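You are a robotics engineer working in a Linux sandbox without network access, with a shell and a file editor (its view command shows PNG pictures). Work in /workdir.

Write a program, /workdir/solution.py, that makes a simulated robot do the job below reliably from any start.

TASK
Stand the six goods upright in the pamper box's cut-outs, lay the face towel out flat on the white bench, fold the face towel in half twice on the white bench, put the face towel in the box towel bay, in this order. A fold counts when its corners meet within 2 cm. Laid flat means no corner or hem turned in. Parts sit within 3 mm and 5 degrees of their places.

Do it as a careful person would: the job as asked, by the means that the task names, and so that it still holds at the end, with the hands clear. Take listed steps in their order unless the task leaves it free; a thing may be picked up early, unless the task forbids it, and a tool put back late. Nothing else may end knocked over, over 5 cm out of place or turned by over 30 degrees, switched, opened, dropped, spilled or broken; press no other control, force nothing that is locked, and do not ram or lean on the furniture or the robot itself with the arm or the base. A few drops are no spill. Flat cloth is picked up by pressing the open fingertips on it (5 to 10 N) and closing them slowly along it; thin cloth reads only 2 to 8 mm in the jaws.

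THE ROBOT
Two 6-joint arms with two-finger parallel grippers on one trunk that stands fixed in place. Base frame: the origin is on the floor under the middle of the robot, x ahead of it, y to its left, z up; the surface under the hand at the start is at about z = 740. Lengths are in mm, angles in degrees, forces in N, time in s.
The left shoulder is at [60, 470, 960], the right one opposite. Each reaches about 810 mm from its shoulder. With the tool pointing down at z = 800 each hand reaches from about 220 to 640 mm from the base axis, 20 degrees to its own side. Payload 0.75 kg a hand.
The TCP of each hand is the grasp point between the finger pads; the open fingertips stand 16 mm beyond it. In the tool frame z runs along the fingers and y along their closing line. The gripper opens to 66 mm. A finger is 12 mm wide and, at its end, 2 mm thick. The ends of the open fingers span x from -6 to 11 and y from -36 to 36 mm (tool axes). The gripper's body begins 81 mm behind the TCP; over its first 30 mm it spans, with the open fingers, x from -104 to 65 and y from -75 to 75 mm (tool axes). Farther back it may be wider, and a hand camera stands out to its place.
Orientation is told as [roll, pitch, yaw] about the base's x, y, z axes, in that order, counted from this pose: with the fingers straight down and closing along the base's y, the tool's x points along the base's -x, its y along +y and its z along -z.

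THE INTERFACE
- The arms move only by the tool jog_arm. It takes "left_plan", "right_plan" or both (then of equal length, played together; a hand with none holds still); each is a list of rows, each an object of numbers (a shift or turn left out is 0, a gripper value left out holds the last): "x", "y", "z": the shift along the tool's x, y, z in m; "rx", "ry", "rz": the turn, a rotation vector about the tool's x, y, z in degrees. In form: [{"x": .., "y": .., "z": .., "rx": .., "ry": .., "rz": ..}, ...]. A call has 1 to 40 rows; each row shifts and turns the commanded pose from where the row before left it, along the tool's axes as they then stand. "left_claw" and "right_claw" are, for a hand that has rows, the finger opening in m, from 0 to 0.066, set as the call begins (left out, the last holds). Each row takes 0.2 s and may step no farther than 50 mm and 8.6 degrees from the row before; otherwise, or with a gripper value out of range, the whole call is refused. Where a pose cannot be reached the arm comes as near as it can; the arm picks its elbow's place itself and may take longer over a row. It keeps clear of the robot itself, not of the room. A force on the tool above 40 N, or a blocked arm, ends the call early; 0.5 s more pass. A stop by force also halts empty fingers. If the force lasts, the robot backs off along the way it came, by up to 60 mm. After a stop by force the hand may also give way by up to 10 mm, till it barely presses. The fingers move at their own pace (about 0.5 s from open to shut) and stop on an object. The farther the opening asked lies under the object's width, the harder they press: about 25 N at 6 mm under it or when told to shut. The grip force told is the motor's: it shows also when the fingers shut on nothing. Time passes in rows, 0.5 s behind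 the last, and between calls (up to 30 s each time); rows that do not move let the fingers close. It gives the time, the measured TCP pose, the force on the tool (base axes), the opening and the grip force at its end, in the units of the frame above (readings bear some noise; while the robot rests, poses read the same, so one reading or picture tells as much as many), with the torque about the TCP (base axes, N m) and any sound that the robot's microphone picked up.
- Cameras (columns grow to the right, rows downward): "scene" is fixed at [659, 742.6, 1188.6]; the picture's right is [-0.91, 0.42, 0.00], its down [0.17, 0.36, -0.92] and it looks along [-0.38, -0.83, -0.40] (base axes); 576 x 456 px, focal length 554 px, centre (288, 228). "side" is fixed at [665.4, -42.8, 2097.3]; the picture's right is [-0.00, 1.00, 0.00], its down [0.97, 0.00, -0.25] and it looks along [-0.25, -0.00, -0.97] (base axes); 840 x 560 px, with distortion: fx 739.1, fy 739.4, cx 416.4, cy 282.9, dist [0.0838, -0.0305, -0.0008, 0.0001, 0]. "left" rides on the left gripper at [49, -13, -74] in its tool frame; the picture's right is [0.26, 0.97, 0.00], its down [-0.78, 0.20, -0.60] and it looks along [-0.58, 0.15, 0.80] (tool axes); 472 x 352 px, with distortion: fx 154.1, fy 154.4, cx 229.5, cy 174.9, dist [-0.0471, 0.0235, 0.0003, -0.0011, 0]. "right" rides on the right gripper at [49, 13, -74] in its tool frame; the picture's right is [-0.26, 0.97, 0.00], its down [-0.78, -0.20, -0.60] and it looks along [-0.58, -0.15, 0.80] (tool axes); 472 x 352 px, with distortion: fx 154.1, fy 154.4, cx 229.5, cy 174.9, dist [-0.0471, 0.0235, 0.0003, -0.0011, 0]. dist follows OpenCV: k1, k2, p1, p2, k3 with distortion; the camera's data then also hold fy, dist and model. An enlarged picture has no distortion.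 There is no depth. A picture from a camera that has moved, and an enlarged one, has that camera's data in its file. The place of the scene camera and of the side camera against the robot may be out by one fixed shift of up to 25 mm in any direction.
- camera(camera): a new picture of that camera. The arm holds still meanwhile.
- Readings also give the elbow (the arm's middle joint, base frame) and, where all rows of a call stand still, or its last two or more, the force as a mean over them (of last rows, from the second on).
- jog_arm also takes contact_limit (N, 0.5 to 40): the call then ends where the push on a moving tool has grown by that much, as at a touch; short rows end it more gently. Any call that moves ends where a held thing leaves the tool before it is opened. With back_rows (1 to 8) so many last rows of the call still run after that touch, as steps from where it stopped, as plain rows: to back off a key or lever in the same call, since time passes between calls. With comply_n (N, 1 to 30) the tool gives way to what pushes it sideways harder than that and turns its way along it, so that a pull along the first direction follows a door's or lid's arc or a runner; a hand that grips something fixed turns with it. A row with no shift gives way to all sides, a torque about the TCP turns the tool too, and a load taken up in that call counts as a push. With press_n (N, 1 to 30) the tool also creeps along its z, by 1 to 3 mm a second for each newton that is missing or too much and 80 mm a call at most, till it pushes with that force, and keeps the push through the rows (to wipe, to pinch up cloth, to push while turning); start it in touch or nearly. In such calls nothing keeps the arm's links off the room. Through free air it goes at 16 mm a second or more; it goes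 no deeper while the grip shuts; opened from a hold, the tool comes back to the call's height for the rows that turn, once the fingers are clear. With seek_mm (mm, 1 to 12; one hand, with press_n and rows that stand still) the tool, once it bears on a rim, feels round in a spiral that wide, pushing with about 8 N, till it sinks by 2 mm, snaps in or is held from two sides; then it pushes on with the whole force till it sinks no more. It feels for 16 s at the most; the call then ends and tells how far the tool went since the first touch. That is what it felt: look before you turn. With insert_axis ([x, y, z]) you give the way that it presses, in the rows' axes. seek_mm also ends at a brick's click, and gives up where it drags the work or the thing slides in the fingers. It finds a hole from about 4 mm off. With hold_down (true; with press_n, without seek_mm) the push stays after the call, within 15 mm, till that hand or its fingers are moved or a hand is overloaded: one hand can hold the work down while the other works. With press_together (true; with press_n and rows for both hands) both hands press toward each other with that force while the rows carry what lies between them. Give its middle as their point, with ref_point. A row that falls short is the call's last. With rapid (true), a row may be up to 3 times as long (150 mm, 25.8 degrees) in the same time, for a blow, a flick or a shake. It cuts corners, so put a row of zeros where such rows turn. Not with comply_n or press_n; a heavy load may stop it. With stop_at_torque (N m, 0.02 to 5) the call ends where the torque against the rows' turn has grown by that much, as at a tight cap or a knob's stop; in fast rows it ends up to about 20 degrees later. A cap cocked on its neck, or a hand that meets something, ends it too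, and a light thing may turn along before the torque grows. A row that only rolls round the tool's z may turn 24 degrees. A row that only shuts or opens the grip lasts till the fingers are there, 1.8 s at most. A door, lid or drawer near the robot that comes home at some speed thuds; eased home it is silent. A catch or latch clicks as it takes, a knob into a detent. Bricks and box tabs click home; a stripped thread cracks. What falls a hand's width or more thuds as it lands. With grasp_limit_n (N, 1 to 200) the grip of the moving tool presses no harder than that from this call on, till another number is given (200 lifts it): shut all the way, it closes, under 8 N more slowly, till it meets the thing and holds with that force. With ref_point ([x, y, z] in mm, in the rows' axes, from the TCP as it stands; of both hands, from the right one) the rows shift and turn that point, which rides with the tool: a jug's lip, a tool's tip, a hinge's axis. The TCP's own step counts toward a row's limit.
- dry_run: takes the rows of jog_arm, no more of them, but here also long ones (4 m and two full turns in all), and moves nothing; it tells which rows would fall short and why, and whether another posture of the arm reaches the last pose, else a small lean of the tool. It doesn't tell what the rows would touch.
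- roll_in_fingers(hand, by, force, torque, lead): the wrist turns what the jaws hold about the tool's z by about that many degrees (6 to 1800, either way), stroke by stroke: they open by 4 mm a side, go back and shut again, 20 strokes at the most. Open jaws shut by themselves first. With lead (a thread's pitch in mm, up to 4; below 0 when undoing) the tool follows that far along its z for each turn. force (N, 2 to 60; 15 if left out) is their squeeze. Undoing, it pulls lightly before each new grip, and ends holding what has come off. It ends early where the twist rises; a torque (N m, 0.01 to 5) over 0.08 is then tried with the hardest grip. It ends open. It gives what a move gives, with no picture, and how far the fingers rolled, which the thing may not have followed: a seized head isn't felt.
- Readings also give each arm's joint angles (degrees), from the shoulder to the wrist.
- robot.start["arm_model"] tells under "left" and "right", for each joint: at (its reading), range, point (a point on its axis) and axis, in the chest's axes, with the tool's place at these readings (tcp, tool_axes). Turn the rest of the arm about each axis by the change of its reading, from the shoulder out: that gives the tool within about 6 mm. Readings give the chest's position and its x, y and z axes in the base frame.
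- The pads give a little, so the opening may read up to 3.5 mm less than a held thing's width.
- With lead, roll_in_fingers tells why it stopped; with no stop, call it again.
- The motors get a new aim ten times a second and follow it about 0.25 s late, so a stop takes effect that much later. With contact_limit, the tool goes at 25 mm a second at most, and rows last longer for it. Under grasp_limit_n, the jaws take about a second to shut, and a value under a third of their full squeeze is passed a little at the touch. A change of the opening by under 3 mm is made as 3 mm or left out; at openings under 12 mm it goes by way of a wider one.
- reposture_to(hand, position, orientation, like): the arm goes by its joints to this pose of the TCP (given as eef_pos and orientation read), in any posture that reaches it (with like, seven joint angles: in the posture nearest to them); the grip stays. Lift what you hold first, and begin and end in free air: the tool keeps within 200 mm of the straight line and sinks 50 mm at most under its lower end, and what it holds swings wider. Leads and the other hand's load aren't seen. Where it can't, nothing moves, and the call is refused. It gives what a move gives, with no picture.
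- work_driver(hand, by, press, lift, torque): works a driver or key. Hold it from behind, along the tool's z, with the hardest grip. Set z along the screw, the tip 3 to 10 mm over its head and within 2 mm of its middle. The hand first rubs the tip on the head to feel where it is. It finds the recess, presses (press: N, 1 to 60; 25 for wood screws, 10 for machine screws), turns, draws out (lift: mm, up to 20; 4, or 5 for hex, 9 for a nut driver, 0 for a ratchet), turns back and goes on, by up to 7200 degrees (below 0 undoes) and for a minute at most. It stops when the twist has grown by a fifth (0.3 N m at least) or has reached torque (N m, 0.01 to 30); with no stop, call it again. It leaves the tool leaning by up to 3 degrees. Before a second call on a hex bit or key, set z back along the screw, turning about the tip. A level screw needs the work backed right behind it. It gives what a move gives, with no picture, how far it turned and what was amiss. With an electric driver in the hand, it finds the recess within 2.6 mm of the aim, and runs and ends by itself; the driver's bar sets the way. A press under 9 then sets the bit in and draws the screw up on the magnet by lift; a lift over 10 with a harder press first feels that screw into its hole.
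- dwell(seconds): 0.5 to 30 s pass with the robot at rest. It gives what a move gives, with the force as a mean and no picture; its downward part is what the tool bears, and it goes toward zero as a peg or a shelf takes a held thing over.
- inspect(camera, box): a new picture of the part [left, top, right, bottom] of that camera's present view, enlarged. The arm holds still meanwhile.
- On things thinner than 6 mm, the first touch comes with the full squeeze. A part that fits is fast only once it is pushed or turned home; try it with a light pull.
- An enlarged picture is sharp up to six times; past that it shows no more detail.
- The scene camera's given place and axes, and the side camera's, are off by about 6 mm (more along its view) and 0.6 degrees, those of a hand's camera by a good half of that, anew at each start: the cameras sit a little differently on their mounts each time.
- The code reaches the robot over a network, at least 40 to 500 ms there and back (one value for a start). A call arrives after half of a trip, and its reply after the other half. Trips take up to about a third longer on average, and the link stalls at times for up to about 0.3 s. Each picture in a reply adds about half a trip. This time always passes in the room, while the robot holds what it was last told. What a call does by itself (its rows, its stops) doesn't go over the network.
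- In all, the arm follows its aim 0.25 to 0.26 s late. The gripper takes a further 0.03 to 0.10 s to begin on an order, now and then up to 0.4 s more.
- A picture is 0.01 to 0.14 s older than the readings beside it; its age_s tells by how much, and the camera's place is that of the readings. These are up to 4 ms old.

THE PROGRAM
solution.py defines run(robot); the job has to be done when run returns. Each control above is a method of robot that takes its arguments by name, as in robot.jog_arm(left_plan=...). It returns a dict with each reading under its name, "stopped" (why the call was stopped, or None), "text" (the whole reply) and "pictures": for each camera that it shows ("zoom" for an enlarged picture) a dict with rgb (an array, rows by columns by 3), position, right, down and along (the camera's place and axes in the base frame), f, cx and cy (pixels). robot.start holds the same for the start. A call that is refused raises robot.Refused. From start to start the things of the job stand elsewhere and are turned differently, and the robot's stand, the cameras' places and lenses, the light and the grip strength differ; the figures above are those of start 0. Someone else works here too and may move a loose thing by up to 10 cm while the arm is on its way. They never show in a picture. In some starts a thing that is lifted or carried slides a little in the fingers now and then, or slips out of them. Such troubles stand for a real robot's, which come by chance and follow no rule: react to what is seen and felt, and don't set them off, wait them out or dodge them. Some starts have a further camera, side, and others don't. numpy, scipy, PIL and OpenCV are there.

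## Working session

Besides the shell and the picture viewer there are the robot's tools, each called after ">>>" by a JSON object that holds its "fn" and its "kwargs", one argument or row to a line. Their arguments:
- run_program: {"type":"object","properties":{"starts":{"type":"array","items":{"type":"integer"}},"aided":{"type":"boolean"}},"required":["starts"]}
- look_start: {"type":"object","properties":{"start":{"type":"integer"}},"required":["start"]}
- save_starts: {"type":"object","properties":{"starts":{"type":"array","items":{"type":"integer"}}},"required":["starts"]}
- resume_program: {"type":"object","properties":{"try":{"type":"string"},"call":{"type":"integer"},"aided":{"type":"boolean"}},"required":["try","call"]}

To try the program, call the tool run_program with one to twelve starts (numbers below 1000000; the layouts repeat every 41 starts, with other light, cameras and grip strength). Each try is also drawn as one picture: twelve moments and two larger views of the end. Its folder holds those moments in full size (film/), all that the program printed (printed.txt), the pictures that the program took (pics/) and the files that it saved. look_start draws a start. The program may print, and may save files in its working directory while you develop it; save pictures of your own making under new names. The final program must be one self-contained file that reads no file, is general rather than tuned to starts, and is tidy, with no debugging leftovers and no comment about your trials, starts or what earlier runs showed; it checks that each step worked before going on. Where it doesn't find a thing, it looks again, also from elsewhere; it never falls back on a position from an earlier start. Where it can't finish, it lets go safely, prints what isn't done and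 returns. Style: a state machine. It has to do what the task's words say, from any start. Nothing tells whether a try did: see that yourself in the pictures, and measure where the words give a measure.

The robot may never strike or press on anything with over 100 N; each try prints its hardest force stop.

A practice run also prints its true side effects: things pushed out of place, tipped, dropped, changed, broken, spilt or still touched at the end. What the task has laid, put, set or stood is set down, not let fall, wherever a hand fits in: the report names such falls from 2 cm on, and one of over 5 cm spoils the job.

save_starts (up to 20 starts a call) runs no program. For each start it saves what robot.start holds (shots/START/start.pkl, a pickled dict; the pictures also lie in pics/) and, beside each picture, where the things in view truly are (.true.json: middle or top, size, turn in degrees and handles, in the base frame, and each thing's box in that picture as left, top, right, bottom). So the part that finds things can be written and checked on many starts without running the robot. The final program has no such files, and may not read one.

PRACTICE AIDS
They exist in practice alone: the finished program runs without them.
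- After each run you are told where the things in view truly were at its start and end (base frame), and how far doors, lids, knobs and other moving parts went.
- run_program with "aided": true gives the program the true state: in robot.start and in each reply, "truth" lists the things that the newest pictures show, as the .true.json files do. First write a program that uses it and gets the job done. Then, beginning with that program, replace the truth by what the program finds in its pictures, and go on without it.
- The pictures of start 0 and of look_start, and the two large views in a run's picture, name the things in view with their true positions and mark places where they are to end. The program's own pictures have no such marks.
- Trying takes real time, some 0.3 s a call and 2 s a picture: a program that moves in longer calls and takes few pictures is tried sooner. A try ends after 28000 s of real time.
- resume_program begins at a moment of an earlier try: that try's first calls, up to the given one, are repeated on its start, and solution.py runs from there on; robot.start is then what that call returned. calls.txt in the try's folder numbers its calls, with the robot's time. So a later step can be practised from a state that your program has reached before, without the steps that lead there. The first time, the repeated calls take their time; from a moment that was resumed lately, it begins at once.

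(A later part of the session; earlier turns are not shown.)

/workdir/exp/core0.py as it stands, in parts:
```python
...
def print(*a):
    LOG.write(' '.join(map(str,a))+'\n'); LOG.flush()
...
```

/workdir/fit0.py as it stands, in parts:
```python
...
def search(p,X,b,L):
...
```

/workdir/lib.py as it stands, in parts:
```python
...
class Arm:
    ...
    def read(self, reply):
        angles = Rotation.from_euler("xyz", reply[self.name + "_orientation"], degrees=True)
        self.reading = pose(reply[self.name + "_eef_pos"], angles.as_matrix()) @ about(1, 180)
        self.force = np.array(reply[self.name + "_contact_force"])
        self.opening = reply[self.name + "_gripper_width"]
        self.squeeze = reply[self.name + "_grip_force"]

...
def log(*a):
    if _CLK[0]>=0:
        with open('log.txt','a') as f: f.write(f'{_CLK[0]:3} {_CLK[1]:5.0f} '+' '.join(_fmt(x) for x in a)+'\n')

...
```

```bash
cd /workdir && python3 - <<'P'
import glob,re,ast,numpy as np
def corners(l):
    m=re.search(r'T (\[\[.*\]\])',l);return np.array(ast.literal_eval(m[1].replace(' ',',')),float)
U=[];S=[]
for d in sorted(glob.glob('runs/09[23]*')):
    L=open(d+'/log.txt').read().splitlines();st='';u=None
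    for l in L:
        w=l.split()
        if w[2]=='==': prev,st=st,w[3]
        if w[2]=='towel': area=float(w[6])
        if st=='unfold':
            if w[2]=='touch': h=float(w[3])
            if w[2]=='unfold': u=f"{prev[:9]} a{area} h{h:.0f} j{w[3][:-1]}"
            if w[2]=='laid': U.append(u+' '+re.search(r'open (\S+)',l)[1])
            if w[2]=='TROUBLE' and u: U.append(u+' SLIP')
        if st=='spread':
            if w[2]=='pinched': p=re.findall(r'\[(-?[\d.]+) ',l[:l.index('|')])
            if w[2]=='hang': j=re.findall(r'\[([^\[\]]*)\]',l)[1];half=w[3]
            if w[2]=='laid': S.append((max(map(float,j.split())),f"{area:.1f}>"+re.search(r'open (\S+)',l)[1]))
print(*sorted(U),sep='; ');print(*[f'{a}:{b}' for a,b in sorted(S)])
P
awk '$1>=183 && $1<=206' runs/093_start55/log.txt | cut -c1-170
```

```text
choose_ti a0.27 h7 j7.9 0.29; choose_ti a0.37 h4 j4.0 0.58; choose_ti a0.37 h4 j7.8 0.42; choose_ti a0.5 h6 j5.7 0.46; choose_ti a0.54 h5 j7.8 0.51; choose_ti a0.55 h6 j8.6 0.52; choose_ti a0.63 h3 j3.7 0.51; choose_ti a0.69 h3 j4.2 0.41; choose_ti a0.77 h3 j2.4 SLIP; choose_ti a0.81 h3 j4.6 SLIP; choose_ti a0.81 h4 j4.5 SLIP; choose_ti a0.82 h5 j4.8 0.5; choose_ti a0.83 h4 j4.6 SLIP; choose_ti a0.83 h5 j4.0 SLIP; choose_ti a0.84 h3 j4.0 0.65; choose_ti a0.84 h5 j4.9 0.64; choose_ti a0.85 h4 j3.9 SLIP; choose_ti a0.87 h4 j8.6 0.43; choose_ti a0.9 h4 j3.8 0.54; choose_ti a0.92 h3 j4.2 0.66; choose_ti a0.92 h3 j4.2 SLIP; choose_ti a0.92 h4 j4.1 SLIP; choose_ti a0.95 h3 j4.2 0.39; inspect_b a0.25 h15 j6.4 0.49; inspect_b a0.26 h12 j6.9 0.37; inspect_b a0.26 h12 j7.8 0.3; inspect_b a0.26 h13 j3.4 0.43; inspect_b a0.26 h13 j4.9 0.56; inspect_b a0.26 h13 j6.8 0.41; inspect_b a0.26 h15 j4.2 0.55; inspect_b a0.26 h15 j4.3 0.61; inspect_b a0.26 h15 j6.1 0.52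; inspect_b a0.27 h15 j4.0 0.51; inspect_b a0.27 h15 j7.0 0.47; inspect_b a0.27 h16 j3.9 0.36; inspect_t a0.21 h45 j0.0 SLIP; inspect_t a0.23 h12 j10.3 0.27; inspect_t a0.24 h12 j7.3 0.39; inspect_t a0.26 h11 j4.6 0.39; inspect_t a0.27 h12 j4.7 0.39
2.6:0.2>0.87 3.2:0.5>0.84 3.4:0.6>0.8 3.5:0.2>0.98 3.6:0.7>0.96 3.6:0.7>0.99 3.6:0.8>0.94 3.6:0.9>0.97 3.6:0.9>0.97 3.7:0.6>0.67 3.7:0.9>0.88 3.8:0.2>0.93 3.8:0.2>0.99 3.8:0.4>0.58 3.8:0.5>0.72 3.8:0.5>0.99 3.8:0.7>0.99 3.8:0.8>0.87 3.8:0.8>0.97 3.8:0.9>0.98 3.9:0.3>0.85 3.9:0.3>1.0 3.9:0.7>0.99 4.0:0.2>0.33 4.0:0.2>0.9 4.0:0.2>0.94 4.0:0.2>0.99 4.0:0.3>0.94 4.0:0.4>0.45 4.0:0.4>0.96 4.0:0.5>0.98 4.0:0.6>0.88 4.0:0.8>0.96 4.0:1.0>0.94 4.1:0.2>0.96 4.1:0.4>0.55 4.1:0.5>0.89 4.1:0.5>0.95 4.1:0.8>0.9 4.1:0.8>0.96 4.1:0.8>0.97 4.1:0.9>1.0 4.1:1.0>0.99 4.2:0.2>0.97 4.2:0.3>0.99 4.2:0.5>0.73 4.2:0.9>0.87 4.2:0.9>0.97 4.3:0.2>0.66 4.3:0.2>0.99 4.4:0.2>0.9 4.4:0.2>0.98 4.4:0.5>0.55 4.4:0.6>0.98 4.4:0.6>1.0 4.4:0.8>0.99 4.4:0.9>0.97 4.4:0.9>0.99 4.5:0.2>0.87 4.5:0.2>0.97 4.6:0.3>0.71 4.6:0.3>0.95 4.6:0.4>0.93 4.6:0.5>0.97 4.6:0.6>0.95 4.6:0.7>0.78 4.6:0.7>0.96 4.6:0.9>1.0 4.7:0.6>0.99 4.7:0.7>0.82 4.7:0.7>0.96 4.7:0.8>0.91 4.8:0.3>0.41 4.8:0.5>0.79 4.9:0.2>0.98 4.9:0.9>0.86 4.9:0.9>0.91 5.0:0.3>0.28 5.0:0.7>0.98 5.4:0.5>0.77 5.4:0.9>0.97 5.8:0.3>0.47 5.8:0.8>0.84 5.9:0.4>0.37 5.9:0.4>0.55 5.9:0.6>0.82 6.1:0.5>0.63 6.3:0.5>0.85 6.6:0.6>0.73 6.8:0.9>0.87 7.0:0.3>0.63 7.0:0.5>0.55 7.0:0.8>0.83 7.2:0.5>0.6 7.3:0.8>0.83 7.3:0.8>0.84 7.4:0.2>0.59 7.4:0.4>0.62 7.6:0.8>0.83 7.7:0.9>0.94 7.8:0.4>0.63 7.9:0.2>0.41 7.9:0.9>0.87 8.1:0.4>0.49 8.4:0.6>0.72
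183   306 box [-0.93 2.58 -1.07 -0.19 0.03 0.6] 0.56 39
185   310 box [0.15 0.07 0.01 0.07 -0.12 0.02] 0.69 200
187   314 held bath oil bottle [0.73 -0.56 -3.91 -0.38 -0.88 -0.97]
188   314 box [-0.14 1.6 0.76 0.03 -0.05 0.52] 0.56 37
190   318 box [0.04 0.08 -0.19 0.08 -0.1 -0.03] 0.68 200
192   321 held bath oil bottle [0.15 0.48 -0.26 0.45 0.33 0.73]
193   321 box [-0.36 1.4 1.11 0.05 -0.11 0.43] 0.58 40
195   325 box [0.04 0.07 0.25 0.03 -0.09 0.02] 0.68 198
197   329 held bath oil bottle [0.07 0.12 0.15 0.04 -0.33 0.38]
198   329 box [-0.44 1.32 1.07 0.03 -0.06 0.47] 0.63 43
200   333 box [-0.31 -0.05 -0.28 0.07 -0.11 0.01] 0.69 202
202   336 held bath oil bottle [-0.08 0.05 -0.04 0.04 0.15 0.1]
203   336 box [0.19 1.42 1.63 0.06 -0.08 0.52] 0.56 38
205   340 box [0.2 0.0 -0.22 0.08 -0.09 -0.01] 0.69 200
205   340 TROUBLE the bath oil bottle does not go into its cut-out
205   340 == recover 
205   340 == put_back 
206   342 == set_down 
```

```bash
cd /workdir && sed -n '/def pick/,/def set_down/p' src/70_goods.py
```

```text
    def pick(self):
        """Look at the good from close by, take it and lift it."""
        rig, arm, good = self.rig, self.rig.right, self.good
        for _ in range(3):
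            if not self.plan_carry():
                return self.make_room
            start = self.loose[good]
            hand = start @ self.grasp.pose
            top = self.headroom(start[:3, 3], start[:3, 3])
            rig.travel({arm: shifted(hand, UP * (top + 42 - hand[2, 3]))}, HIGH, claws={arm: 66})
            view = rig.look(arm, self.around(good, start, 14))
            guesses = [upright(start[:3, 3], yaw) @ pose(axes=start[:3, :3]) for yaw in (0, -8, 8)]
            seen, share = settle(good, guesses, [view], 10, self.obstacles(good))
            log("close", good.name, difference(start, seen), share)
            if share < CLEAR:
                raise Trouble(f"the {good.name} is not where it was")
            self.loose[good] = seen
            if self.grasp.cost(arm, seen, self.obstacles(good)) < np.inf:
                break
        else:
            raise Trouble(f"the {good.name} could not be made out")
        rig.move({arm: [shifted(seen @ self.grasp.pose, UP * (good.height - good.grip + 18))]}, 14, {arm: self.grasp.opening})
        arm.learn(0.6)
        seen, share = settle(good, [seen], [rig.look(arm, self.around(good, seen, 10))], 4, self.obstacles(good))
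        log("last", difference(self.loose[good], seen), share)
        if share < CLEAR - 0.04:
            raise Trouble(f"the {good.name} is no longer where it was")
        hand = seen @ self.grasp.pose
        rig.move({arm: [shifted(hand, UP * (good.height - good.grip + 10)), hand]}, 6)
        rig.correct([arm], 3)
        log("at grasp", difference(hand, arm.now))
        rig.grip({arm: 0})
        log("gripped", arm.opening, self.grasp.width)
        if not -5 < arm.opening - self.grasp.width < 2:
            raise Trouble(f"the fingers missed the {good.name}")
        slip = difference(arm.now, hand)
        self.held = pose(slip[:3] * [1, 0, 1]) @ inverse(self.grasp.pose)
        self.taken_at = self.loose.pop(good)[:3, 3]
        return self.insert if self.to_box else self.set_down

    def carry(self, T):
        """Carry the held good, low over what is in the way, to pose T."""
        arm = self.rig.right
        foot = self.headroom((arm.now @ self.held)[:3, 3], T[:3, 3]) + 22
        hand = T @ inverse(self.held)
        self.rig.travel({arm: hand}, foot + hand[2, 3] - T[2, 3], 20)

    def see_held(self):
        """Bring up to date how the good sits in the fingers."""
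        arm, good = self.rig.right, self.good
        if arm.opening < self.grasp.width - 8:
            raise Trouble(f"the {good.name} slipped out of the fingers")
        view = self.rig.look(arm, self.around(good, arm.now @ self.held, 10))
        log("held", good.name, difference(self.held, in_fingers(good, self.held, view)))
        self.held = in_fingers(good, self.held, view)

    def insert(self):
        """Dip the held good's foot into its cut-out, slide it to the wall, set it upright and lower it."""
        rig, arm, good = self.rig, self.rig.right, self.good
        depth = INSERT_TOP - HOLE_FLOOR
        seat = inverse(self.box) @ self.target
        for attempt in range(6):
            before = self.box
            if self.grasp.cost(arm, before @ seat, self.obstacles()[1:]) == np.inf:
                raise Trouble(f"the cut-out for the {good.name} is out of reach")
            self.carry(shifted(before @ seat, UP * (depth + 22)))
            self.see_held()
            box = self.see_box(rig.look(arm), [(good, arm.now @ self.held)])
            if box is None:
                self.find_box()
            if box is None or np.linalg.norm(apply(box, seat[:3, 3]) - apply(before, seat[:3, 3])) > 20:
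                continue
            mouth = upright(apply(box @ seat, UP * depth), yaw_of(box @ seat))
            entry, way = tilted_entry(arm, good, mouth, self.held, self.obstacles())
            back = inverse(self.held)
            for height in (12, 6):
                rig.move({arm: [shifted(entry, UP * height - 3 * way) @ back]}, 6)
                log("hover", difference(arm.goal @ self.held, arm.now @ self.held))
                arm.learn(0.5)
            rig.move({arm: [shifted(entry, -UP * 3 - 3 * way) @ back]}, 3, press=0.3)
            log("dipped", difference(shifted(entry, -3 * way), arm.now @ self.held))
            rig.shift(arm, 7 * way, 2, press=0.3)
            log("wall", difference(entry, arm.now @ self.held))
            rig.move({arm: [shifted(mouth, -UP * 7 + 2 * way) @ back]}, 3, press=0.3)
            off = difference(mouth, arm.now @ self.held)
            log("upright", attempt, good.name, off)
            if off[2] < -3.5:
                rig.move({arm: [upright(at_height((arm.now @ self.held)[:3, 3], mouth[2, 3] - depth), yaw_of(mouth)) @ back]}, 3, press=0.3)
                off = difference(mouth, arm.now @ self.held)
                log("bottom", good.name, off)
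                if off[2] < 8 - depth:
                    break
            rig.move({arm: [shifted(arm.now, UP * (25 - off[2]))]}, 6)
        else:
            raise Trouble(f"the {good.name} does not go into its cut-out")
        rig.grip({arm: self.grasp.opening})
        rig.shift(arm, UP * 75, 14)
        self.seated.append(good)
        self.held = None
        self.check_seats([good])
        return self.choose

    def check_seats(self, goods):
        """See, from where the hand is or else from above, that these goods stand home in their cut-outs."""
        arm = self.rig.right

        def shows_home(good):
            T, share, count = fit(good, box @ good.seat, [view], (1, 1, 5, 1, 1, 1), others=self.obstacles(good))
            log("seated", good.name, difference(box @ good.seat, T), share, count)
            return share > 0.4 and count > 20 and difference(box @ good.seat, T)[2] < 6

        for aside in (0, 40, -40, 80, None):
            view = self.rig.look(arm)
            box = self.see_box(view)
            goods = [good for good in goods if box is None or not shows_home(good)]
            if not goods:
                return
            if aside is not None:
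                self.rig.travel({arm: self.view_of(arm, apply(self.box, [0, 70, 0]), 950, aside)}, HIGH, claws={arm: 66})
        if box is not None:
            self.seated = [good for good in self.seated if good not in goods]
        raise Trouble(f"the {goods[0].name} is not to be seen in its cut-out")

    def set_down(self):
```

```bash
cd /workdir && wc -l src/*.py && cat exp/hook.py exp/p.py && cat src/80_towel.py
```

```text
    10 src/00_head.py
   280 src/10_arm.py
   179 src/20_shapes.py
   130 src/30_view.py
   218 src/40_find.py
   133 src/45_cloth.py
    99 src/50_rig.py
   157 src/60_plan.py
   446 src/70_goods.py
   476 src/80_towel.py
    68 src/90_job.py
  2196 total
import pickle as _pk, io as _io, os as _os
TRUTH={}
class Spy:
    def __init__(s,r): s.r=r;s.start=r.start;s.Refused=r.Refused;s.eat(r.start);_CLK[0]=0
    def eat(s,reply):
        _CLK[0]+=1;_CLK[1]=reply.get('clock',_CLK[1])
        for t in reply.get('truth') or []: TRUTH[t['name'].split()[-1]]=t
        if reply.get('stopped'): log('STOPPED',reply['stopped'])
        with open('replies.txt','a') as f: f.write(f"--{_CLK[0]} "+str(reply.get('text',''))[:1500]+'\n')
        return reply
    def __getattr__(s,n): return lambda **k: s.eat(getattr(s.r,n)(**k))
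_init=Rig.__init__
Rig.__init__=lambda self,robot:_init(self,Spy(robot))
_look=Rig.look
def _look2(self,arm,*a,**k):
    v=_look(self,arm,*a,**k)
    with open('views.pkl','ab') as f: _pk.dump(dict(call=_CLK[0],name=arm.name,reading=v.reading,opening=v.opening,offsets=arm.offsets,camera=arm.camera,lens=v.lens.__dict__,png=cv2.imencode('.png',v.rgb)[1],towel=TRUTH.get('towel')),f)
    return v
Rig.look=_look2
_KINDS=('Job','Rig','Arm','Lens','Grasp','View','Outline','Tip','Chart')
def _pack(o):
    if isinstance(o,Good): return ('#good',o.name)
    if isinstance(o,Spy): return None
    if type(o).__name__=='Arm': return ('#arm',o.name)
    if type(o).__name__ in _KINDS: return ('#obj',type(o).__name__,_pack(o.__dict__))
    if isinstance(o,dict): return ('#dict',[(_pack(k),_pack(v)) for k,v in o.items()])
    if isinstance(o,(list,set,tuple)): return ('#'+type(o).__name__,[_pack(v) for v in o])
    if callable(o): return ('#method',o.__name__)
    return o
def _unpack(o,arms):
    if not isinstance(o,tuple): return o
    k=o[0]
    if k=='#good': return [g for g in GOODS if g.name==o[1]][0]
    if k=='#arm': return arms[o[1]]
    if k=='#method': return ('#m',o[1])
    if k=='#obj':
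        x=object.__new__(globals()[o[1]]);x.__dict__.update(_unpack(o[2],arms));return x
    if k=='#dict': return {_unpack(a,arms):_unpack(b,arms) for a,b in o[1]}
    return {'#list':list,'#set':set,'#tuple':tuple}[k](_unpack(v,arms) for v in o[1])
def save_state(job,name):
    with open('states.pkl','ab') as f: _pk.dump((_CLK[0],name,{a.name:_pack(a.__dict__) for a in job.rig.arms},_pack(job)),f)
def load_state(robot,run,call):
    with open(f'/workdir/runs/{run}/states.pkl','rb') as f:
        found=None
        while True:
            try: s=_pk.load(f)
            except EOFError: break
            if s[0]==call and found is None: found=s
    arms={n:object.__new__(Arm) for n in found[2]}
    for n,a in arms.items(): a.__dict__.update(_unpack(found[2][n],arms))
    job=_unpack(found[3],arms)
    for k,v in list(job.__dict__.items()):
        if isinstance(v,tuple) and v[:1]==('#m',): setattr(job,k,getattr(job,v[1]))
    if robot is not None: job.rig.robot=Spy(robot);_CLK[0]=call
    return job,found[1]
PAR=dict(least=-3.0,looks=100,troubles=20,A=108,relief=0.3,lead=0.65,fold=[dict(left=(9,20,2,19),right=(9,31,24,19)),dict(left=(22,25,15,30),right=(27,26,18,30))],lean0=(0,13),wide=(50,47,66),sweep=(0,1,1),steps=(0.65,0.3,0,0),open1=34,in3=58,z3=2,lean3=20,end3=60,rise3=14,open3=28)
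_JOB=[None];_SN={};SNAP=[('scene',)]
def _tw():
    t=TRUTH.get('towel')
    return f"| T {_fmt(t['own_corners']).replace('.0','')} open {t.get('lies_open')} top {t.get('top_z')}" if t else ''
def _err(way):
    t=TRUTH.get('towel')
    if not t: return ''
    c=np.array(t['own_corners']);way=unit(way);d=np.linalg.norm((c[:,None]-c)[...,:2],axis=2);M=np.array([way,np.cross(UP,way)]).T
    if d.max()>150:
        out=[]
        for i in range(4):
            j=np.argsort(d[i])[1]
            if (c[i,2],i)<(c[j,2],j): out.append(((c[i]@M)[1],_fmt((c[j]-c[i])@M)))
        return 'ERR(right,left) '+' '.join(o[1] for o in sorted(out))
    o=np.argsort(c[:,2]);return f'SPREAD {d.max():.1f} '+' '.join(f'{k}:{_fmt(((c[k]-c[o[0]])@M).round())}' for k in o)+f' z {c[o,2]-740}'
def _snap(tag):
    job=_JOB[0];rig=job.rig;t=TRUTH.get('towel')
    for c in SNAP[0]:
        if (c,) not in _SN:
            try: _SN[(c,)]=rig.robot.start['pictures'][c] if c in rig.robot.start.get('pictures',{}) else rig.robot.camera(camera=c)['pictures'][c]
            except Exception: _SN[(c,)]=None
        p=_SN[(c,)]
        if p is None: continue
        at,size={'hang4':([470,(290 if rig.left.tips[2]>1100 else -200),970],230),'hang':([620,25,930],190),'hang3':(rig.right.tips-UP*90,130),'stowed':(apply(job.box,BAY_MIDDLE),130),'laid':(job.towel_place,180),'fold1':(job.towel_place,150),'over':(job.towel_place+[70,0,20],150)}.get(tag,(job.towel_place,110))
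        L=Lens(p);px=L.project(apply(inverse(told_pose(p)),np.array(at,float)+[[x*size,y*size,z] for x in(-1,1) for y in(-1,1) for z in((-size,size) if 'hang' in tag else (0,40))]))
        box=[int(v) for v in (*np.clip(px.min(0),0,L.size-40),*np.clip(px.max(0),40,L.size))]
        try: z=rig.robot.inspect(camera=c,box=box)['pictures']['zoom']
        except Exception as e: log('nosnap',e);continue
        _SN['n']=_SN.get('n',0)+1;cv2.imwrite(f"s{_SN['n']:02}_{tag}.jpg",np.asarray(z['rgb'])[:,:,::-1])
    return _tw()

class _Until(BaseException): pass
UNTIL=None;CAP=1650;_N=[0]
VARIANTS=[];_V=[0]
def _variant():
    if not VARIANTS: return
    v=VARIANTS[_V[0]%len(VARIANTS)];PAR.update(_PAR0);PAR.update(v);log('variant',_V[0]%len(VARIANTS),v)
_PAR0={}
def _begin(job):
    _JOB[0]=job;_PAR0.update(PAR)
    try:
        with open('/workdir/dbg/counter','ab') as f: f.write(b'x');f.flush();_V[0]=f.tell()
    except Exception: _V[0]=int(abs(job.rig.left.reading[0,3])*10)
    _variant();return ''
def _state(job,state):
    v=job.__dict__.pop('views',None)
    save_state(job,state.__name__)
    if v is not None: job.views=v
    _N[0]+=1
    if _N[0]>1 and state.__name__==UNTIL: raise _Until()
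    if _CLK[1]>CAP and job.folds==0 and not job.failure and state.__name__=='inspect_towel': job.looks=999
    return ''
JAWS=False
def _jaws(arms):
    if not JAWS: return ''
    rig=_JOB[0].rig
    for arm in arms:
        if arm.name not in JAWS: continue
        px=arm.lens.project(apply(inverse(arm.camera),FINGERTIPS+[[0,-55,-25],[0,55,-25],[0,-55,25],[0,55,25]]));c=px.mean(0)
        z=rig.robot.inspect(camera=arm.name,box=[int(c[0]-100),int(c[1]-85),int(c[0]+100),int(min(c[1]+65,350))])['pictures']['zoom']
        _SN['j']=_SN.get('j',0)+1;cv2.imwrite(f"j{_SN['j']:02}_{arm.name}.jpg",np.asarray(z['rgb'])[:,:,::-1])
    return ''

CYCLES=[1]
_ib=Folding.inspect_bay
def inspect_bay(self):
    nxt=_ib(self);CYCLES[0]-=1;log('verdict',nxt.__name__,_err(toward(self.open_side-45)))
    if CYCLES[0]>0 and not self.failure and _CLK[1]<1150: self.looks=0;_V[0]+=1;_variant();return self.unfold
    return self.return_box
Folding.inspect_bay=inspect_bay
def _corner_views(job,middle): return ''
CYCLES[0]=2
VARIANTS=[dict(relief=0.4),dict(relief=0.2)]
# ------------------------------------------------------------------ the towel

MIDLINE = 20.0
SLIPS = np.array([[15, 20, 0], [15, -20, 0], [-15, 0, 0]])


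def hanging(arm, x, z, half, way, least=0):
    """The pose in which a hand holds its end of a hem that runs from left to right and is to go this way along x."""
    return arm.reaching([x, MIDLINE + arm.side * half, z], -arm.side * (90 + 45 * way), max(least, 118 - half))


def half_span(tips):
    """How far from the midline the hands can go with these tips before the cloth between them may be taut."""
    return int(np.clip(np.linalg.norm(tips[0].spot - tips[1].spot) / 2, 78, 132))


def laying_way(tips):
    """Which way along x to lay the towel down so that it keeps its upper face up."""
    return 1 if np.cross(tips[1].place - tips[0].place, toward(tips[0].inward) + toward(tips[1].inward))[2] < 0 else -1


def pair_routes(arms, tips):
    """Each hand's poses from rest to a pinch across its tip and on to hanging, or None if they can't be gone."""
    options, way = [], laying_way(tips)
    for arm, tip, other in zip(arms, tips, tips[::-1]):
        routes, lifted = [], hanging(arm, 450, 1080, half_span(tips), way, 20 * (way < 0))
        for lean in (0, 10, -10, 20, 30):
            T = tips_at(tip.spot, tip.inward, lean, tip.inward)
            beside = shifted(T, 50 * unit(tip.place - other.place) + UP * 110)
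            if off_body(T) > 15 and min(arm.ease(T), arm.ease(shifted(T, UP * 110))) > 1:
                routes.append((lean ** 2, [resting(arm), beside, shifted(T, UP * 110), T, shifted(T, UP * 90), lifted]))
        options.append(routes)
    for left, right in sorted(product(*options), key=lambda pair: pair[0][0] + pair[1][0]):
        routes = dict(zip(arms, (left[1], right[1])))
        if room_along(routes) > 8:
            return routes
    return None


def trailing(arm):
    """The poses by which a hand trails the hanging towel out across the bench, away from its own side."""
    begin, end = np.array([470, 45 + 245 * arm.side, 0]), np.array([400, 15 - 145 * arm.side, 0])
    course = [(0, 1185), (0.1, 1135), (0.3, 1040), (0.6, 900), (0.87, 785), (1, 756)]
    return [arm.reaching(begin + share * (end - begin) + UP * z, heading(end - begin)) for share, z in course]


def drag_route(arms, spot, motion):
    """The arm that can follow a spot farthest through the steps of a motion, and its poses."""
    plans = []
    for arm, facing, lean in product(arms, range(-180, 180, 30), (0, 15, 30)):
        poses = [T @ tips_at(spot, facing, lean, facing) for T in motion]
        fine = [arm.ease_along([A, B]) > 1 and B[0, 3] > 255 for A, B in zip(poses[:1] + poses, poses)]
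        count = np.minimum.accumulate(fine).sum()
        awkward = abs(wrap(facing + yaw_of(motion[3]) - arm.bearing(spot))) / 500 + arm.distance(spot) / 2000 + lean / 100
        plans.append((count - awkward, arm, poses[:count]))
    return max(plans, key=first)[1:]


def backed_off(T):
    """The poses by which the open fingers leave the cloth."""
    return [shifted(T @ pose([0, 0, -30]), UP * rise) for rise in (0, 70)]


def fold_pose(arm, corners, folds, lean, share):
    """A hand's pose on the arc from its near corner to the far one, where the fingers lean back toward the fold."""
    near, far = corners[[3, 2] if arm.side > 0 else [0, 1]]
    ahead = unit(corners[1] + corners[2] - corners[0] - corners[3])
    left = np.cross(UP, ahead)
    bite, short, inside, rise = PAR["fold"][folds][arm.name]
    lean = share * lean - (1 - share) * PAR["lean0"][folds]
    start = near + bite * (ahead - left * arm.side) + UP * 2
    end = far - short * ahead - inside * arm.side * left + UP * rise
    place = start + (end - start) * (1 - np.cos(np.pi * share)) / 2 + UP * 75 * np.sin(np.pi * share)
    facing = heading(ahead) + arm.side * (70 * share - 125)
    slant = (22 * share + folds * (15 - 7 * share)) * toward(facing) + lean * toward(facing - 90 * arm.side)
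    return tips_at(place, facing + 180 * folds, np.linalg.norm(slant), heading(slant))


def peeking(arm, corners, folds):
    """The pose at the top of the arc from which a hand sees its far corner past the fingers."""
    ahead, place = heading(corners[1] - corners[0]), apply(fold_pose(arm, corners, folds, 0, 0.5), FINGERTIPS)
    return tips_at(place, ahead + arm.side * (107 if folds else -100), 20, ahead - 68 * arm.side)


def stow_route(arm, box):
    """How to lay the folded towel, which hangs by a corner, along a diagonal of the bay: (worth, side, poses)."""
    middle, options = apply(box, BAY_MIDDLE), []
    goods = [(good, box @ good.seat) for good in GOODS]
    for way, side, lean in product(yaw_of(box) + np.array([45, 135]), (-90, 90), (36, 30, 24, 16)):
        A, H, E = PAR["A"], 220 - PAR["in3"], PAR["end3"]
        course = [(A + 12, 235, 0), (A, H, 0), (A - 0.286 * (A + E), 0.785 * H, 0.3), (A - 0.63 * (A + E), 0.506 * H, 0.7), (20 - E, 27 + lean / 2, 1), (-E, PAR["rise3"] + lean / 2, 1)]
        route = [tips_at(middle + along * toward(way) + UP * rise, way + side, lean * share, way) for along, rise, share in course]
        ease = arm.ease_along(route + backed_off(route[-1]))
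        points = apply(route[-1], hand_points(PAR['open3']))
        room = min(clearance(points, [(BOX, box), *goods]) * 3, points[:, 0].min() - 205)
        options.append((min(ease, room, 4) * 10 + lean + min(ease, 15) / 2 - side / 45, side, route))
    return max(options, key=first)


class Folding:
    """The states that lay the towel out, fold it and put it away. Each gives the next state."""

    def see_towel(self, count):
        """Find the towel, first where it was last; keeps its outline and gives so many close views of it."""
        for place in [self.towel_place, *([x, y, BENCH] for y in (400, 100, -200) for x in (380, 600))]:
            place = np.array(place, float)
            wide = level(Chart(place[:2] - 200, place[:2] + 201, 50).spots.reshape(-1, 2), BENCH)
            try:
                rough = Outline(self.views_of(wide, 1, 1040), place, 420)
            except Trouble:
                continue
            if rough.area > 5000:
                break
        else:
            raise Trouble("the towel is not to be seen")
        views = []
        for more in (count, 2, 2):
            rim = rough.points[::20]
            views += self.views_of(np.vstack([rim + 25 * unit(rim - rough.middle), (rim + rough.middle)[::3] / 2]), more, 960)
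            rough = self.outline = Outline(views, rough.middle, 280, doubting=0.0 if self.folds else 0.4)
            self.towel_place = rough.middle
            log("towel", rough.middle, rough.area / SIDE ** 2, rough.sure.mean(), len(views))
            if rough.sure.mean() > 0.97:
                return views
        raise Trouble("the towel's outline is not to be seen all round")

    def see_corner(self, arm, corners, k, z=BENCH + 3):
        """Where the towel's edges meet near one of its expected corners, in a new view from where the hand is."""
        corner = corners[k]
        ways = [unit(corners[other % 4] - corner) for other in (k - 1, k + 1)]
        view = self.rig.look(arm, corner + level(oblong(150, 150), 0))
        outline = Outline([view], corner, 100, z)
        found = crossing(*[outline.line(corner + 15 * way, corner + 65 * way, 24) for way in ways])
        log("corner", arm.name, k, found, found - corner)
        return found

    def lower(self, holds, opening, press=0.3):
        """Set the open fingertips down at {arm: pose}."""
        rig = self.rig
        rig.travel({arm: shifted(T, UP * 50) for arm, T in holds.items()}, BENCH + 110, claws=dict.fromkeys(holds, opening))
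        rig.move({arm: [shifted(T, UP * 16)] for arm, T in holds.items()}, 10)
        for arm in holds:
            arm.learn(0.7)
        rig.move({arm: [T] for arm, T in holds.items()}, 6, press=press)
        log("down", *[(arm.name, _fmt(arm.tips - apply(T, FINGERTIPS)), _fmt(arm.force)) for arm, T in holds.items()])
< truncated lines 288-363 >
...irs, key=worth, reverse=True):
            cost, shift, angle = self.way_to_lifting(pair, worth(pair) - best[0])
            best = max(best, (worth(pair) - cost, pair, shift, angle), key=first)
        _, self.pair, shift, angle = best
        if outline.area > self.widest + 0.1 * SIDE ** 2:
            self.widest, self.patience = outline.area, 2
        if self.patience <= 0 or self.dragged > 3 or not self.pair:
            return self.unfold
        log("pair", self.pair[0].place, self.pair[1].place, [tip.merit for tip in self.pair], best[0], shift, angle)
        if shift is None:
            self.pinched += self.pair
            return self.spread
        share, ends = 50 / max(abs(angle), 50), outline.points[::20] - middle
        moves = apply(upright(shift, share * angle), ends) - ends
        self.dragged += 1
        self.drag(shift, share * angle, 0.7, ends[np.argmax(np.linalg.norm(moves, axis=1) + (moves * unit(ends)).sum(1) / 2)])
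        return self.inspect_towel

    def way_to_lifting(self, pair, most):
        """How to slide the towel till the hands reach a left and a right tip, at less than this cost: (cost, shift, angle)."""
        arms, middle = self.rig.arms, self.outline.middle
        if most > 0 and pair_routes(arms, pair):
            return 0, None, None
        askew = wrap(90 - heading(pair[0].place - pair[1].place))
        for angle in (askew - np.clip(askew, -slant, slant) for slant in (35, 15)):
            cost, turned = 0.2 + 0.5 * self.dragged + abs(angle) / 100, upright(middle, angle) @ pose(-middle)
            between = apply(turned, (pair[0].place + pair[1].place) / 2)
            nearest = max(self.front + 15, 215) + between[0] - apply(turned, self.outline.points)[:, 0].min()
            shifts = [np.array([x, y, BENCH]) - between for x in np.arange(max(nearest, 320), 541, 30) for y in (-50, 0, 50)]
            for shift in sorted(shifts, key=np.linalg.norm):
                if cost < most and all(pair_routes(arms, [tip.moved(shifted(turned, shift + slip)) for tip in pair]) for slip in SLIPS):
                    return cost, shift, angle
        return np.inf, None, None

    def drag(self, shift, angle=0.0, lead=0.7, way=None):
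        """Slide and turn the towel as far as one hand can, pressing it toward its leading side or the given way."""
        rig, middle = self.rig, self.outline.middle
        ahead, way = self.outline.points - middle, unit(shift if way is None else way)
        leading = ahead[np.argmax(ahead @ way - 2 * abs(np.cross(way, ahead)[:, 2]))]
        shift = shift + 4 * unit(shift)
        motion = [upright(middle + share * shift, share * angle) @ pose(-middle) for share in np.linspace(0, 1, 7)]
        for spot in middle + [lead * leading, lead * leading / 2, 0 * leading, 0.7 * ahead[ahead[:, 0].argmin()]]:
            arm, poses = drag_route(rig.arms, np.maximum(spot, [262, -np.inf, 0]), motion)
            if len(poses) > 1:
                break
        else:
            raise Trouble("the towel is out of reach")
        self.touch(arm, poses[0], 66)
        height = UP * (arm.tips[2] - BENCH)
        rig.move({arm: [shifted(T, height) for T in poses[1:]]}, 15, press=0.4)
        log("dragged", arm.name, len(poses), arm.tips - apply(poses[-1], FINGERTIPS), arm.force, _jaws([arm]), _err(toward(0)))
        rig.shift(arm, UP * 80, 14)
        self.towel_place = apply(motion[len(poses) - 1], middle)
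        self.open_side += yaw_of(motion[len(poses) - 1])

    def touch(self, arm, T, opening):
        """Come down toward a pose on the towel's ground till the open fingertips bear on the cloth."""
        self.rest(*[other for other in self.rig.arms if other is not arm])
        self.lower({arm: shifted(T, UP * 42)}, opening, 0.5)
        while arm.goal[2, 3] - arm.now[2, 3] > 1 and arm.goal[2, 3] > T[2, 3] + 2:
            self.rig.shift(arm, -UP * 5, 5, press=0.5)
        log("touch", arm.tips[2] - BENCH, arm.force, _jaws([arm]))

    def unfold(self):
        """Lift the top layer by a tip till the towel hangs open, and trail it out to begin anew."""
        rig, outline = self.rig, self.outline
        if self.folds:
            way = toward(self.open_side - 45)
            self.tips = [Tip(outline.points[np.argmax(outline.points @ way)], heading(-way), 1.0)]
        plans = []
        for tip, arm, more, aside, lean in product(self.tips, rig.arms, (10, 22, 40), range(0, 360, 30), (0, 15, 30)):
            spot, facing = floor_at(self.box, tip.spot + more * toward(tip.inward)), tip.inward + 180 + aside
            T = tips_at(spot, facing, lean * np.sign(toward(facing) @ (spot - arm.shoulder)), facing)
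            if off_body(T) > 15 and arm.ease_along([T, shifted(T, UP * 100)]) > 1:
                tried = sum(tip.gap(other) < 20 for other in self.pinched)
                plans.append((np.log(tip.merit) - tried - more / 30 - abs(wrap(aside)) / 200 - lean / 50, arm, T, tip))
        plans = [plan for plan in plans if clearance(apply(shifted(plan[2], UP * 12), hand_points(50)), self.obstacles()) > 4]
        if not plans:
            self.drag(np.array([max(self.front + 150, 420), MIDLINE, BENCH]) - outline.middle)
            return self.inspect_towel
        _, arm, T, tip = max(plans, key=first)
        self.pinched.append(tip)
        log("single", arm.name, tip.place, tip.merit, T)
        for opening in (40, 50):
            self.touch(arm, T, opening)
            rig.grip({arm: 0})
            log("unfold", arm.opening, _tw())
            if arm.opening > 2.2:
                break
        self.check_hold([arm])
        course = trailing(arm)
        self.folds, self.stowed, self.slipped, self.look_again = 0, False, False, self.inspect_towel
        self.pinched, self.widest, self.dragged = [], 0.0, 0
        self.towel_place, self.way_down = np.array([440, 20, BENCH]), {arm: course}
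        above = arm.reaching(at_height(arm.tips + course[0][:3, 3], 2200) / 2, yaw_of(T) + 180)
        rig.move({arm: [shifted(arm.goal, UP * 100), above, *course]}, 18)
        self.let_go([arm])
        log("laid", _snap("laid"))
        return self.inspect_towel

    def spread(self):
        """Lift the towel by two tips, draw it taut between them and lay it down, trailing it over the bench."""
        rig, routes = self.rig, pair_routes(self.rig.arms, self.pair)
        way, half, near = laying_way(self.pair), half_span(self.pair), max(self.front + 5, 275)
        begin, end = (665, near + 30) if way < 0 else (near - 20, near + SIDE + 5)

        def laying():
            course = [(0, 1050), (0.12, 1028), (0.25, 985), (0.4, 920), (0.62, 838), (0.87, 767), (1, 752)]
            return {arm: [hanging(arm, begin + share * (end - begin), z, half, way) for share, z in course] for arm in rig.arms}

        self.rest()
        rig.move({arm: route[1:3] for arm, route in routes.items()}, claws=dict.fromkeys(rig.arms, 50))
        self.pinch({arm: route[3] for arm, route in routes.items()}, 50)
        self.check_hold(rig.arms)
        self.towel_place, self.way_down = np.array([near + SIDE / 2, MIDLINE, BENCH]), laying()
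        self.pinched, self.ironed, self.dragged = [], 0, 0
        self.patience -= 2 if any(arm.opening > 6 for arm in rig.arms) else 1
        rig.move({arm: route[4:5] for arm, route in routes.items()}, 15)
        rig.move({arm: route[5:] for arm, route in routes.items()}, 20)
        for half in range(half, 181, 6):
            rig.move({arm: [hanging(arm, begin, 1050, half, way)] for arm in rig.arms}, 20)
            log("hang", half, rig.left.tips - rig.right.tips, [arm.opening for arm in rig.arms], _tw())
            if 2 * half - (rig.left.tips - rig.right.tips)[1] > 11:
                break
        rig.move(laying(), 20)
        log("lying", way, rig.left.tips, rig.right.tips)
        self.let_go(rig.arms)
        log("laid", _snap("laid"))
        return self.inspect_towel

    def can_fold(self, corners):
        """Whether both hands reach these corners; keeps how far they can lean back at the far ones."""
        near = corners[:, 0].min() - max(self.front, 258)
        for self.lean in (32, 24, 16, 8, 0) if near < 22 else (32, 24):
            if all(arm.ease(fold_pose(arm, corners, self.folds, self.lean, share)) > 1 for arm in self.rig.arms for share in (0, 0.5, 1)):
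                return near > -6
        return False

    def way_to_folding(self):
        return np.array([max(self.front, 258) + 10 - self.corners[:, 0].min(), MIDLINE - self.corners[:, 1].mean(), 0])

    def bring_flat(self):
        """Draw the last waves out of the towel, and bring it to where both hands can fold it."""
        flat = self.sides.min() > SIDE - 14 and self.outline.area > 0.95 * SIDE ** 2
        if flat and self.can_fold(self.corners):
            return self.fold
        self.ironed += 1
        if abs(self.open_side) > 15 or self.ironed > 3:
            return self.choose_tips
        shift = self.way_to_folding()
        if not flat:
            way = toward(self.open_side + 90 * (self.sides.argmin() % 2))
            shift = way * (SIDE + 8 - self.sides.min()) * (1 if shift @ way > 12 else -1)
        self.drag(shift)
        return self.inspect_towel

    def bring_half(self):
        """Turn the halved towel's open side to the right, and bring it to where both hands can fold it."""
        angle, corners = wrap(-90 - self.open_side), np.roll(self.corners, -1, 0)
        if abs(angle) > 10:
            shift = np.array([max(self.front, 258) + 165, MIDLINE, BENCH]) - corners.mean(0)
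            ends = [100 * toward(self.open_side + side) for side in (90, -90)]
            self.drag(shift, angle, PAR["lead"], max(ends, key=lambda end: np.linalg.norm(apply(upright(shift, angle), end) - end)))
        elif self.can_fold(corners):
            self.corners = corners
            return self.fold
        else:
            self.drag(self.way_to_folding(), angle / 2, 0.4)
        return self.inspect_towel

    def fold(self):
        """Carry the two near corners over to the far ones."""
        rig, corners, edges = self.rig, self.corners.copy(), BENCH + 3 + 4 * self.folds
        ahead = heading(corners[1] - corners[0])

        def arc(*tenths):
            return {arm: [fold_pose(arm, corners, self.folds, self.lean, k / 10) for k in tenths] for arm in rig.arms}

        self.rest()
        rig.move({arm: [shifted(T, [0, 120 * arm.side, 180]), shifted(T, UP * 90)] for arm, (T,) in arc(0).items()}, claws=dict.fromkeys(rig.arms, 66))
        corners[[3, 0]] = [self.see_corner(arm, self.corners, k, edges) for arm, k in zip(rig.arms, (3, 0))]
        log("before", self.folds, _err(toward(ahead - 90)))
        self.pinch({arm: T for arm, (T,) in arc(0).items()}, PAR["wide"][self.folds], 0.3, PAR["sweep"][self.folds], PAR["relief"])
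        self.check_hold(rig.arms)
        log("bite", *[_fmt((arm.tips - corners[k]) @ about(2, ahead)[:3, :2]) for arm, k in zip(rig.arms, (3, 0))])
        self.way_down = arc(4, 2, 0)
        rig.move({arm: [*route, peeking(arm, corners, self.folds)] for arm, route in arc(1, 2, 3).items()}, 20)
        self.check_hold(rig.arms)
        log("peek", *[_fmt(arm.now[:3, 3] - arm.goal[:3, 3]) for arm in rig.arms], [arm.opening for arm in rig.arms], _jaws(rig.arms))
        rig.correct(rig.arms, 8)
        corners[[2, 1]] = [self.see_corner(arm, self.corners, k, edges) for arm, k in zip(rig.arms, (2, 1))]
        rig.move(arc(7, 8, 9, 10), 14)
        log("jaws", _jaws(rig.arms))
        log("over", *[_fmt((arm.tips - corners[k]) @ about(2, ahead)[:3, :3]) for arm, k in zip(rig.arms, (2, 1))], _snap("over"))
        self.check_hold(rig.arms)
        self.folds += 1
        self.open_side, self.towel_place = ahead, corners.mean(0) + toward(ahead) * SIDE / 4
        self.let_go(rig.arms, PAR["open1"])
        log(f"fold{self.folds}", self.lean, _snap(f"fold{self.folds}"), _err(toward(ahead)))
        return self.inspect_towel

    def bring_quarter(self):
        """Bring the folded towel to where the right hand can lift it by its open corner."""
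        shift = np.array([max(self.front + 105, 380), -60, BENCH]) - self.corners.mean(0)
        angle = wrap(-45 - self.open_side)
        if np.linalg.norm(shift) < 40 and abs(angle) < 20:
            return self.stow
        self.drag(shift, np.clip(angle, -35, 35), 0)
        return self.inspect_towel

    def stow(self):
        """Lift the folded towel by its open corner and lay it into the bay along a diagonal."""
        rig, arm = self.rig, self.rig.right
        self.find_box()
        _, side, route = stow_route(arm, self.box)
        inward = heading(self.corners[3] - self.corners[1])
        rig.travel({arm: tips_at(self.corners[1] + 10 * toward(inward) + UP * 100, inward + side, 14, inward)}, HIGH, 40, {arm: 66})
        spot = self.see_corner(arm, self.corners, 1, BENCH + 9) + PAR["in3"] * toward(inward) + UP * PAR["z3"]
        log("before stow", _err(toward(inward)))

        def held(along, rise, lean):
            return tips_at(spot + along * toward(inward) + UP * rise, inward + side, lean, inward)

        self.pinch({arm: held(0, 0, PAR["lean3"])}, PAR["wide"][2], 0.6, PAR["sweep"][2])
        self.check_hold([arm])
        self.way_down = {arm: [held(70, 160, 0), held(40, 90, 14), held(0, 15, 35)]}
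        rig.move({arm: [held(50, 100, 14), held(70, 230, 0)]}, 15)
        log("lifted", arm.opening, arm.squeeze, _err(toward(0)))
        self.slipped = arm.opening + arm.squeeze / 20 < 8.5 and self.looks < PAR["looks"] - 25
        if self.slipped:
            raise Trouble("the fingers do not hold all four layers")
        log("route", side, min(map(arm.ease, route)), 180 - lean_of(route[-1]), _tw())
        rig.move({arm: route[:1]}, 25)
        self.check_hold([arm])
        rig.correct([arm], 8)
        self.way_down, self.look_again = {arm: route[-2:]}, self.inspect_bay
        self.open_side = heading(route[-1][:3, 3] - route[0][:3, 3]) + 45
        rig.move({arm: route[1:]}, 12)
        log("released", _jaws([arm]), _tw())
        self.let_go([arm], max(PAR["open3"], arm.opening + 19))
        self.rest(arm)
        log("stowed", _snap("stowed"), _err(toward(0)))
        return self.inspect_bay

    def inspect_bay(self):
        """See that the towel lies folded inside the bay."""
        self.find_box()
        middle = apply(self.box, BAY_MIDDLE)
        self.views = self.views_of(apply(self.box, level(oblong(220, 220), 20) + BAY_MIDDLE), 3, 960, [self.rig.right])
        self.outline = Outline(self.views, middle, 170, BENCH + 22, -1.05)
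        reach = abs(apply(inverse(self.box), self.outline.points) - BAY_MIDDLE)[:, :2].max()
        log("bay", reach, _corner_views(self, middle))
        self.stowed = reach < 102
        if self.stowed and self.misshape(150, 150) < 25 or self.looks > PAR["looks"] - 25:
            return self.return_box
        return self.unfold
```

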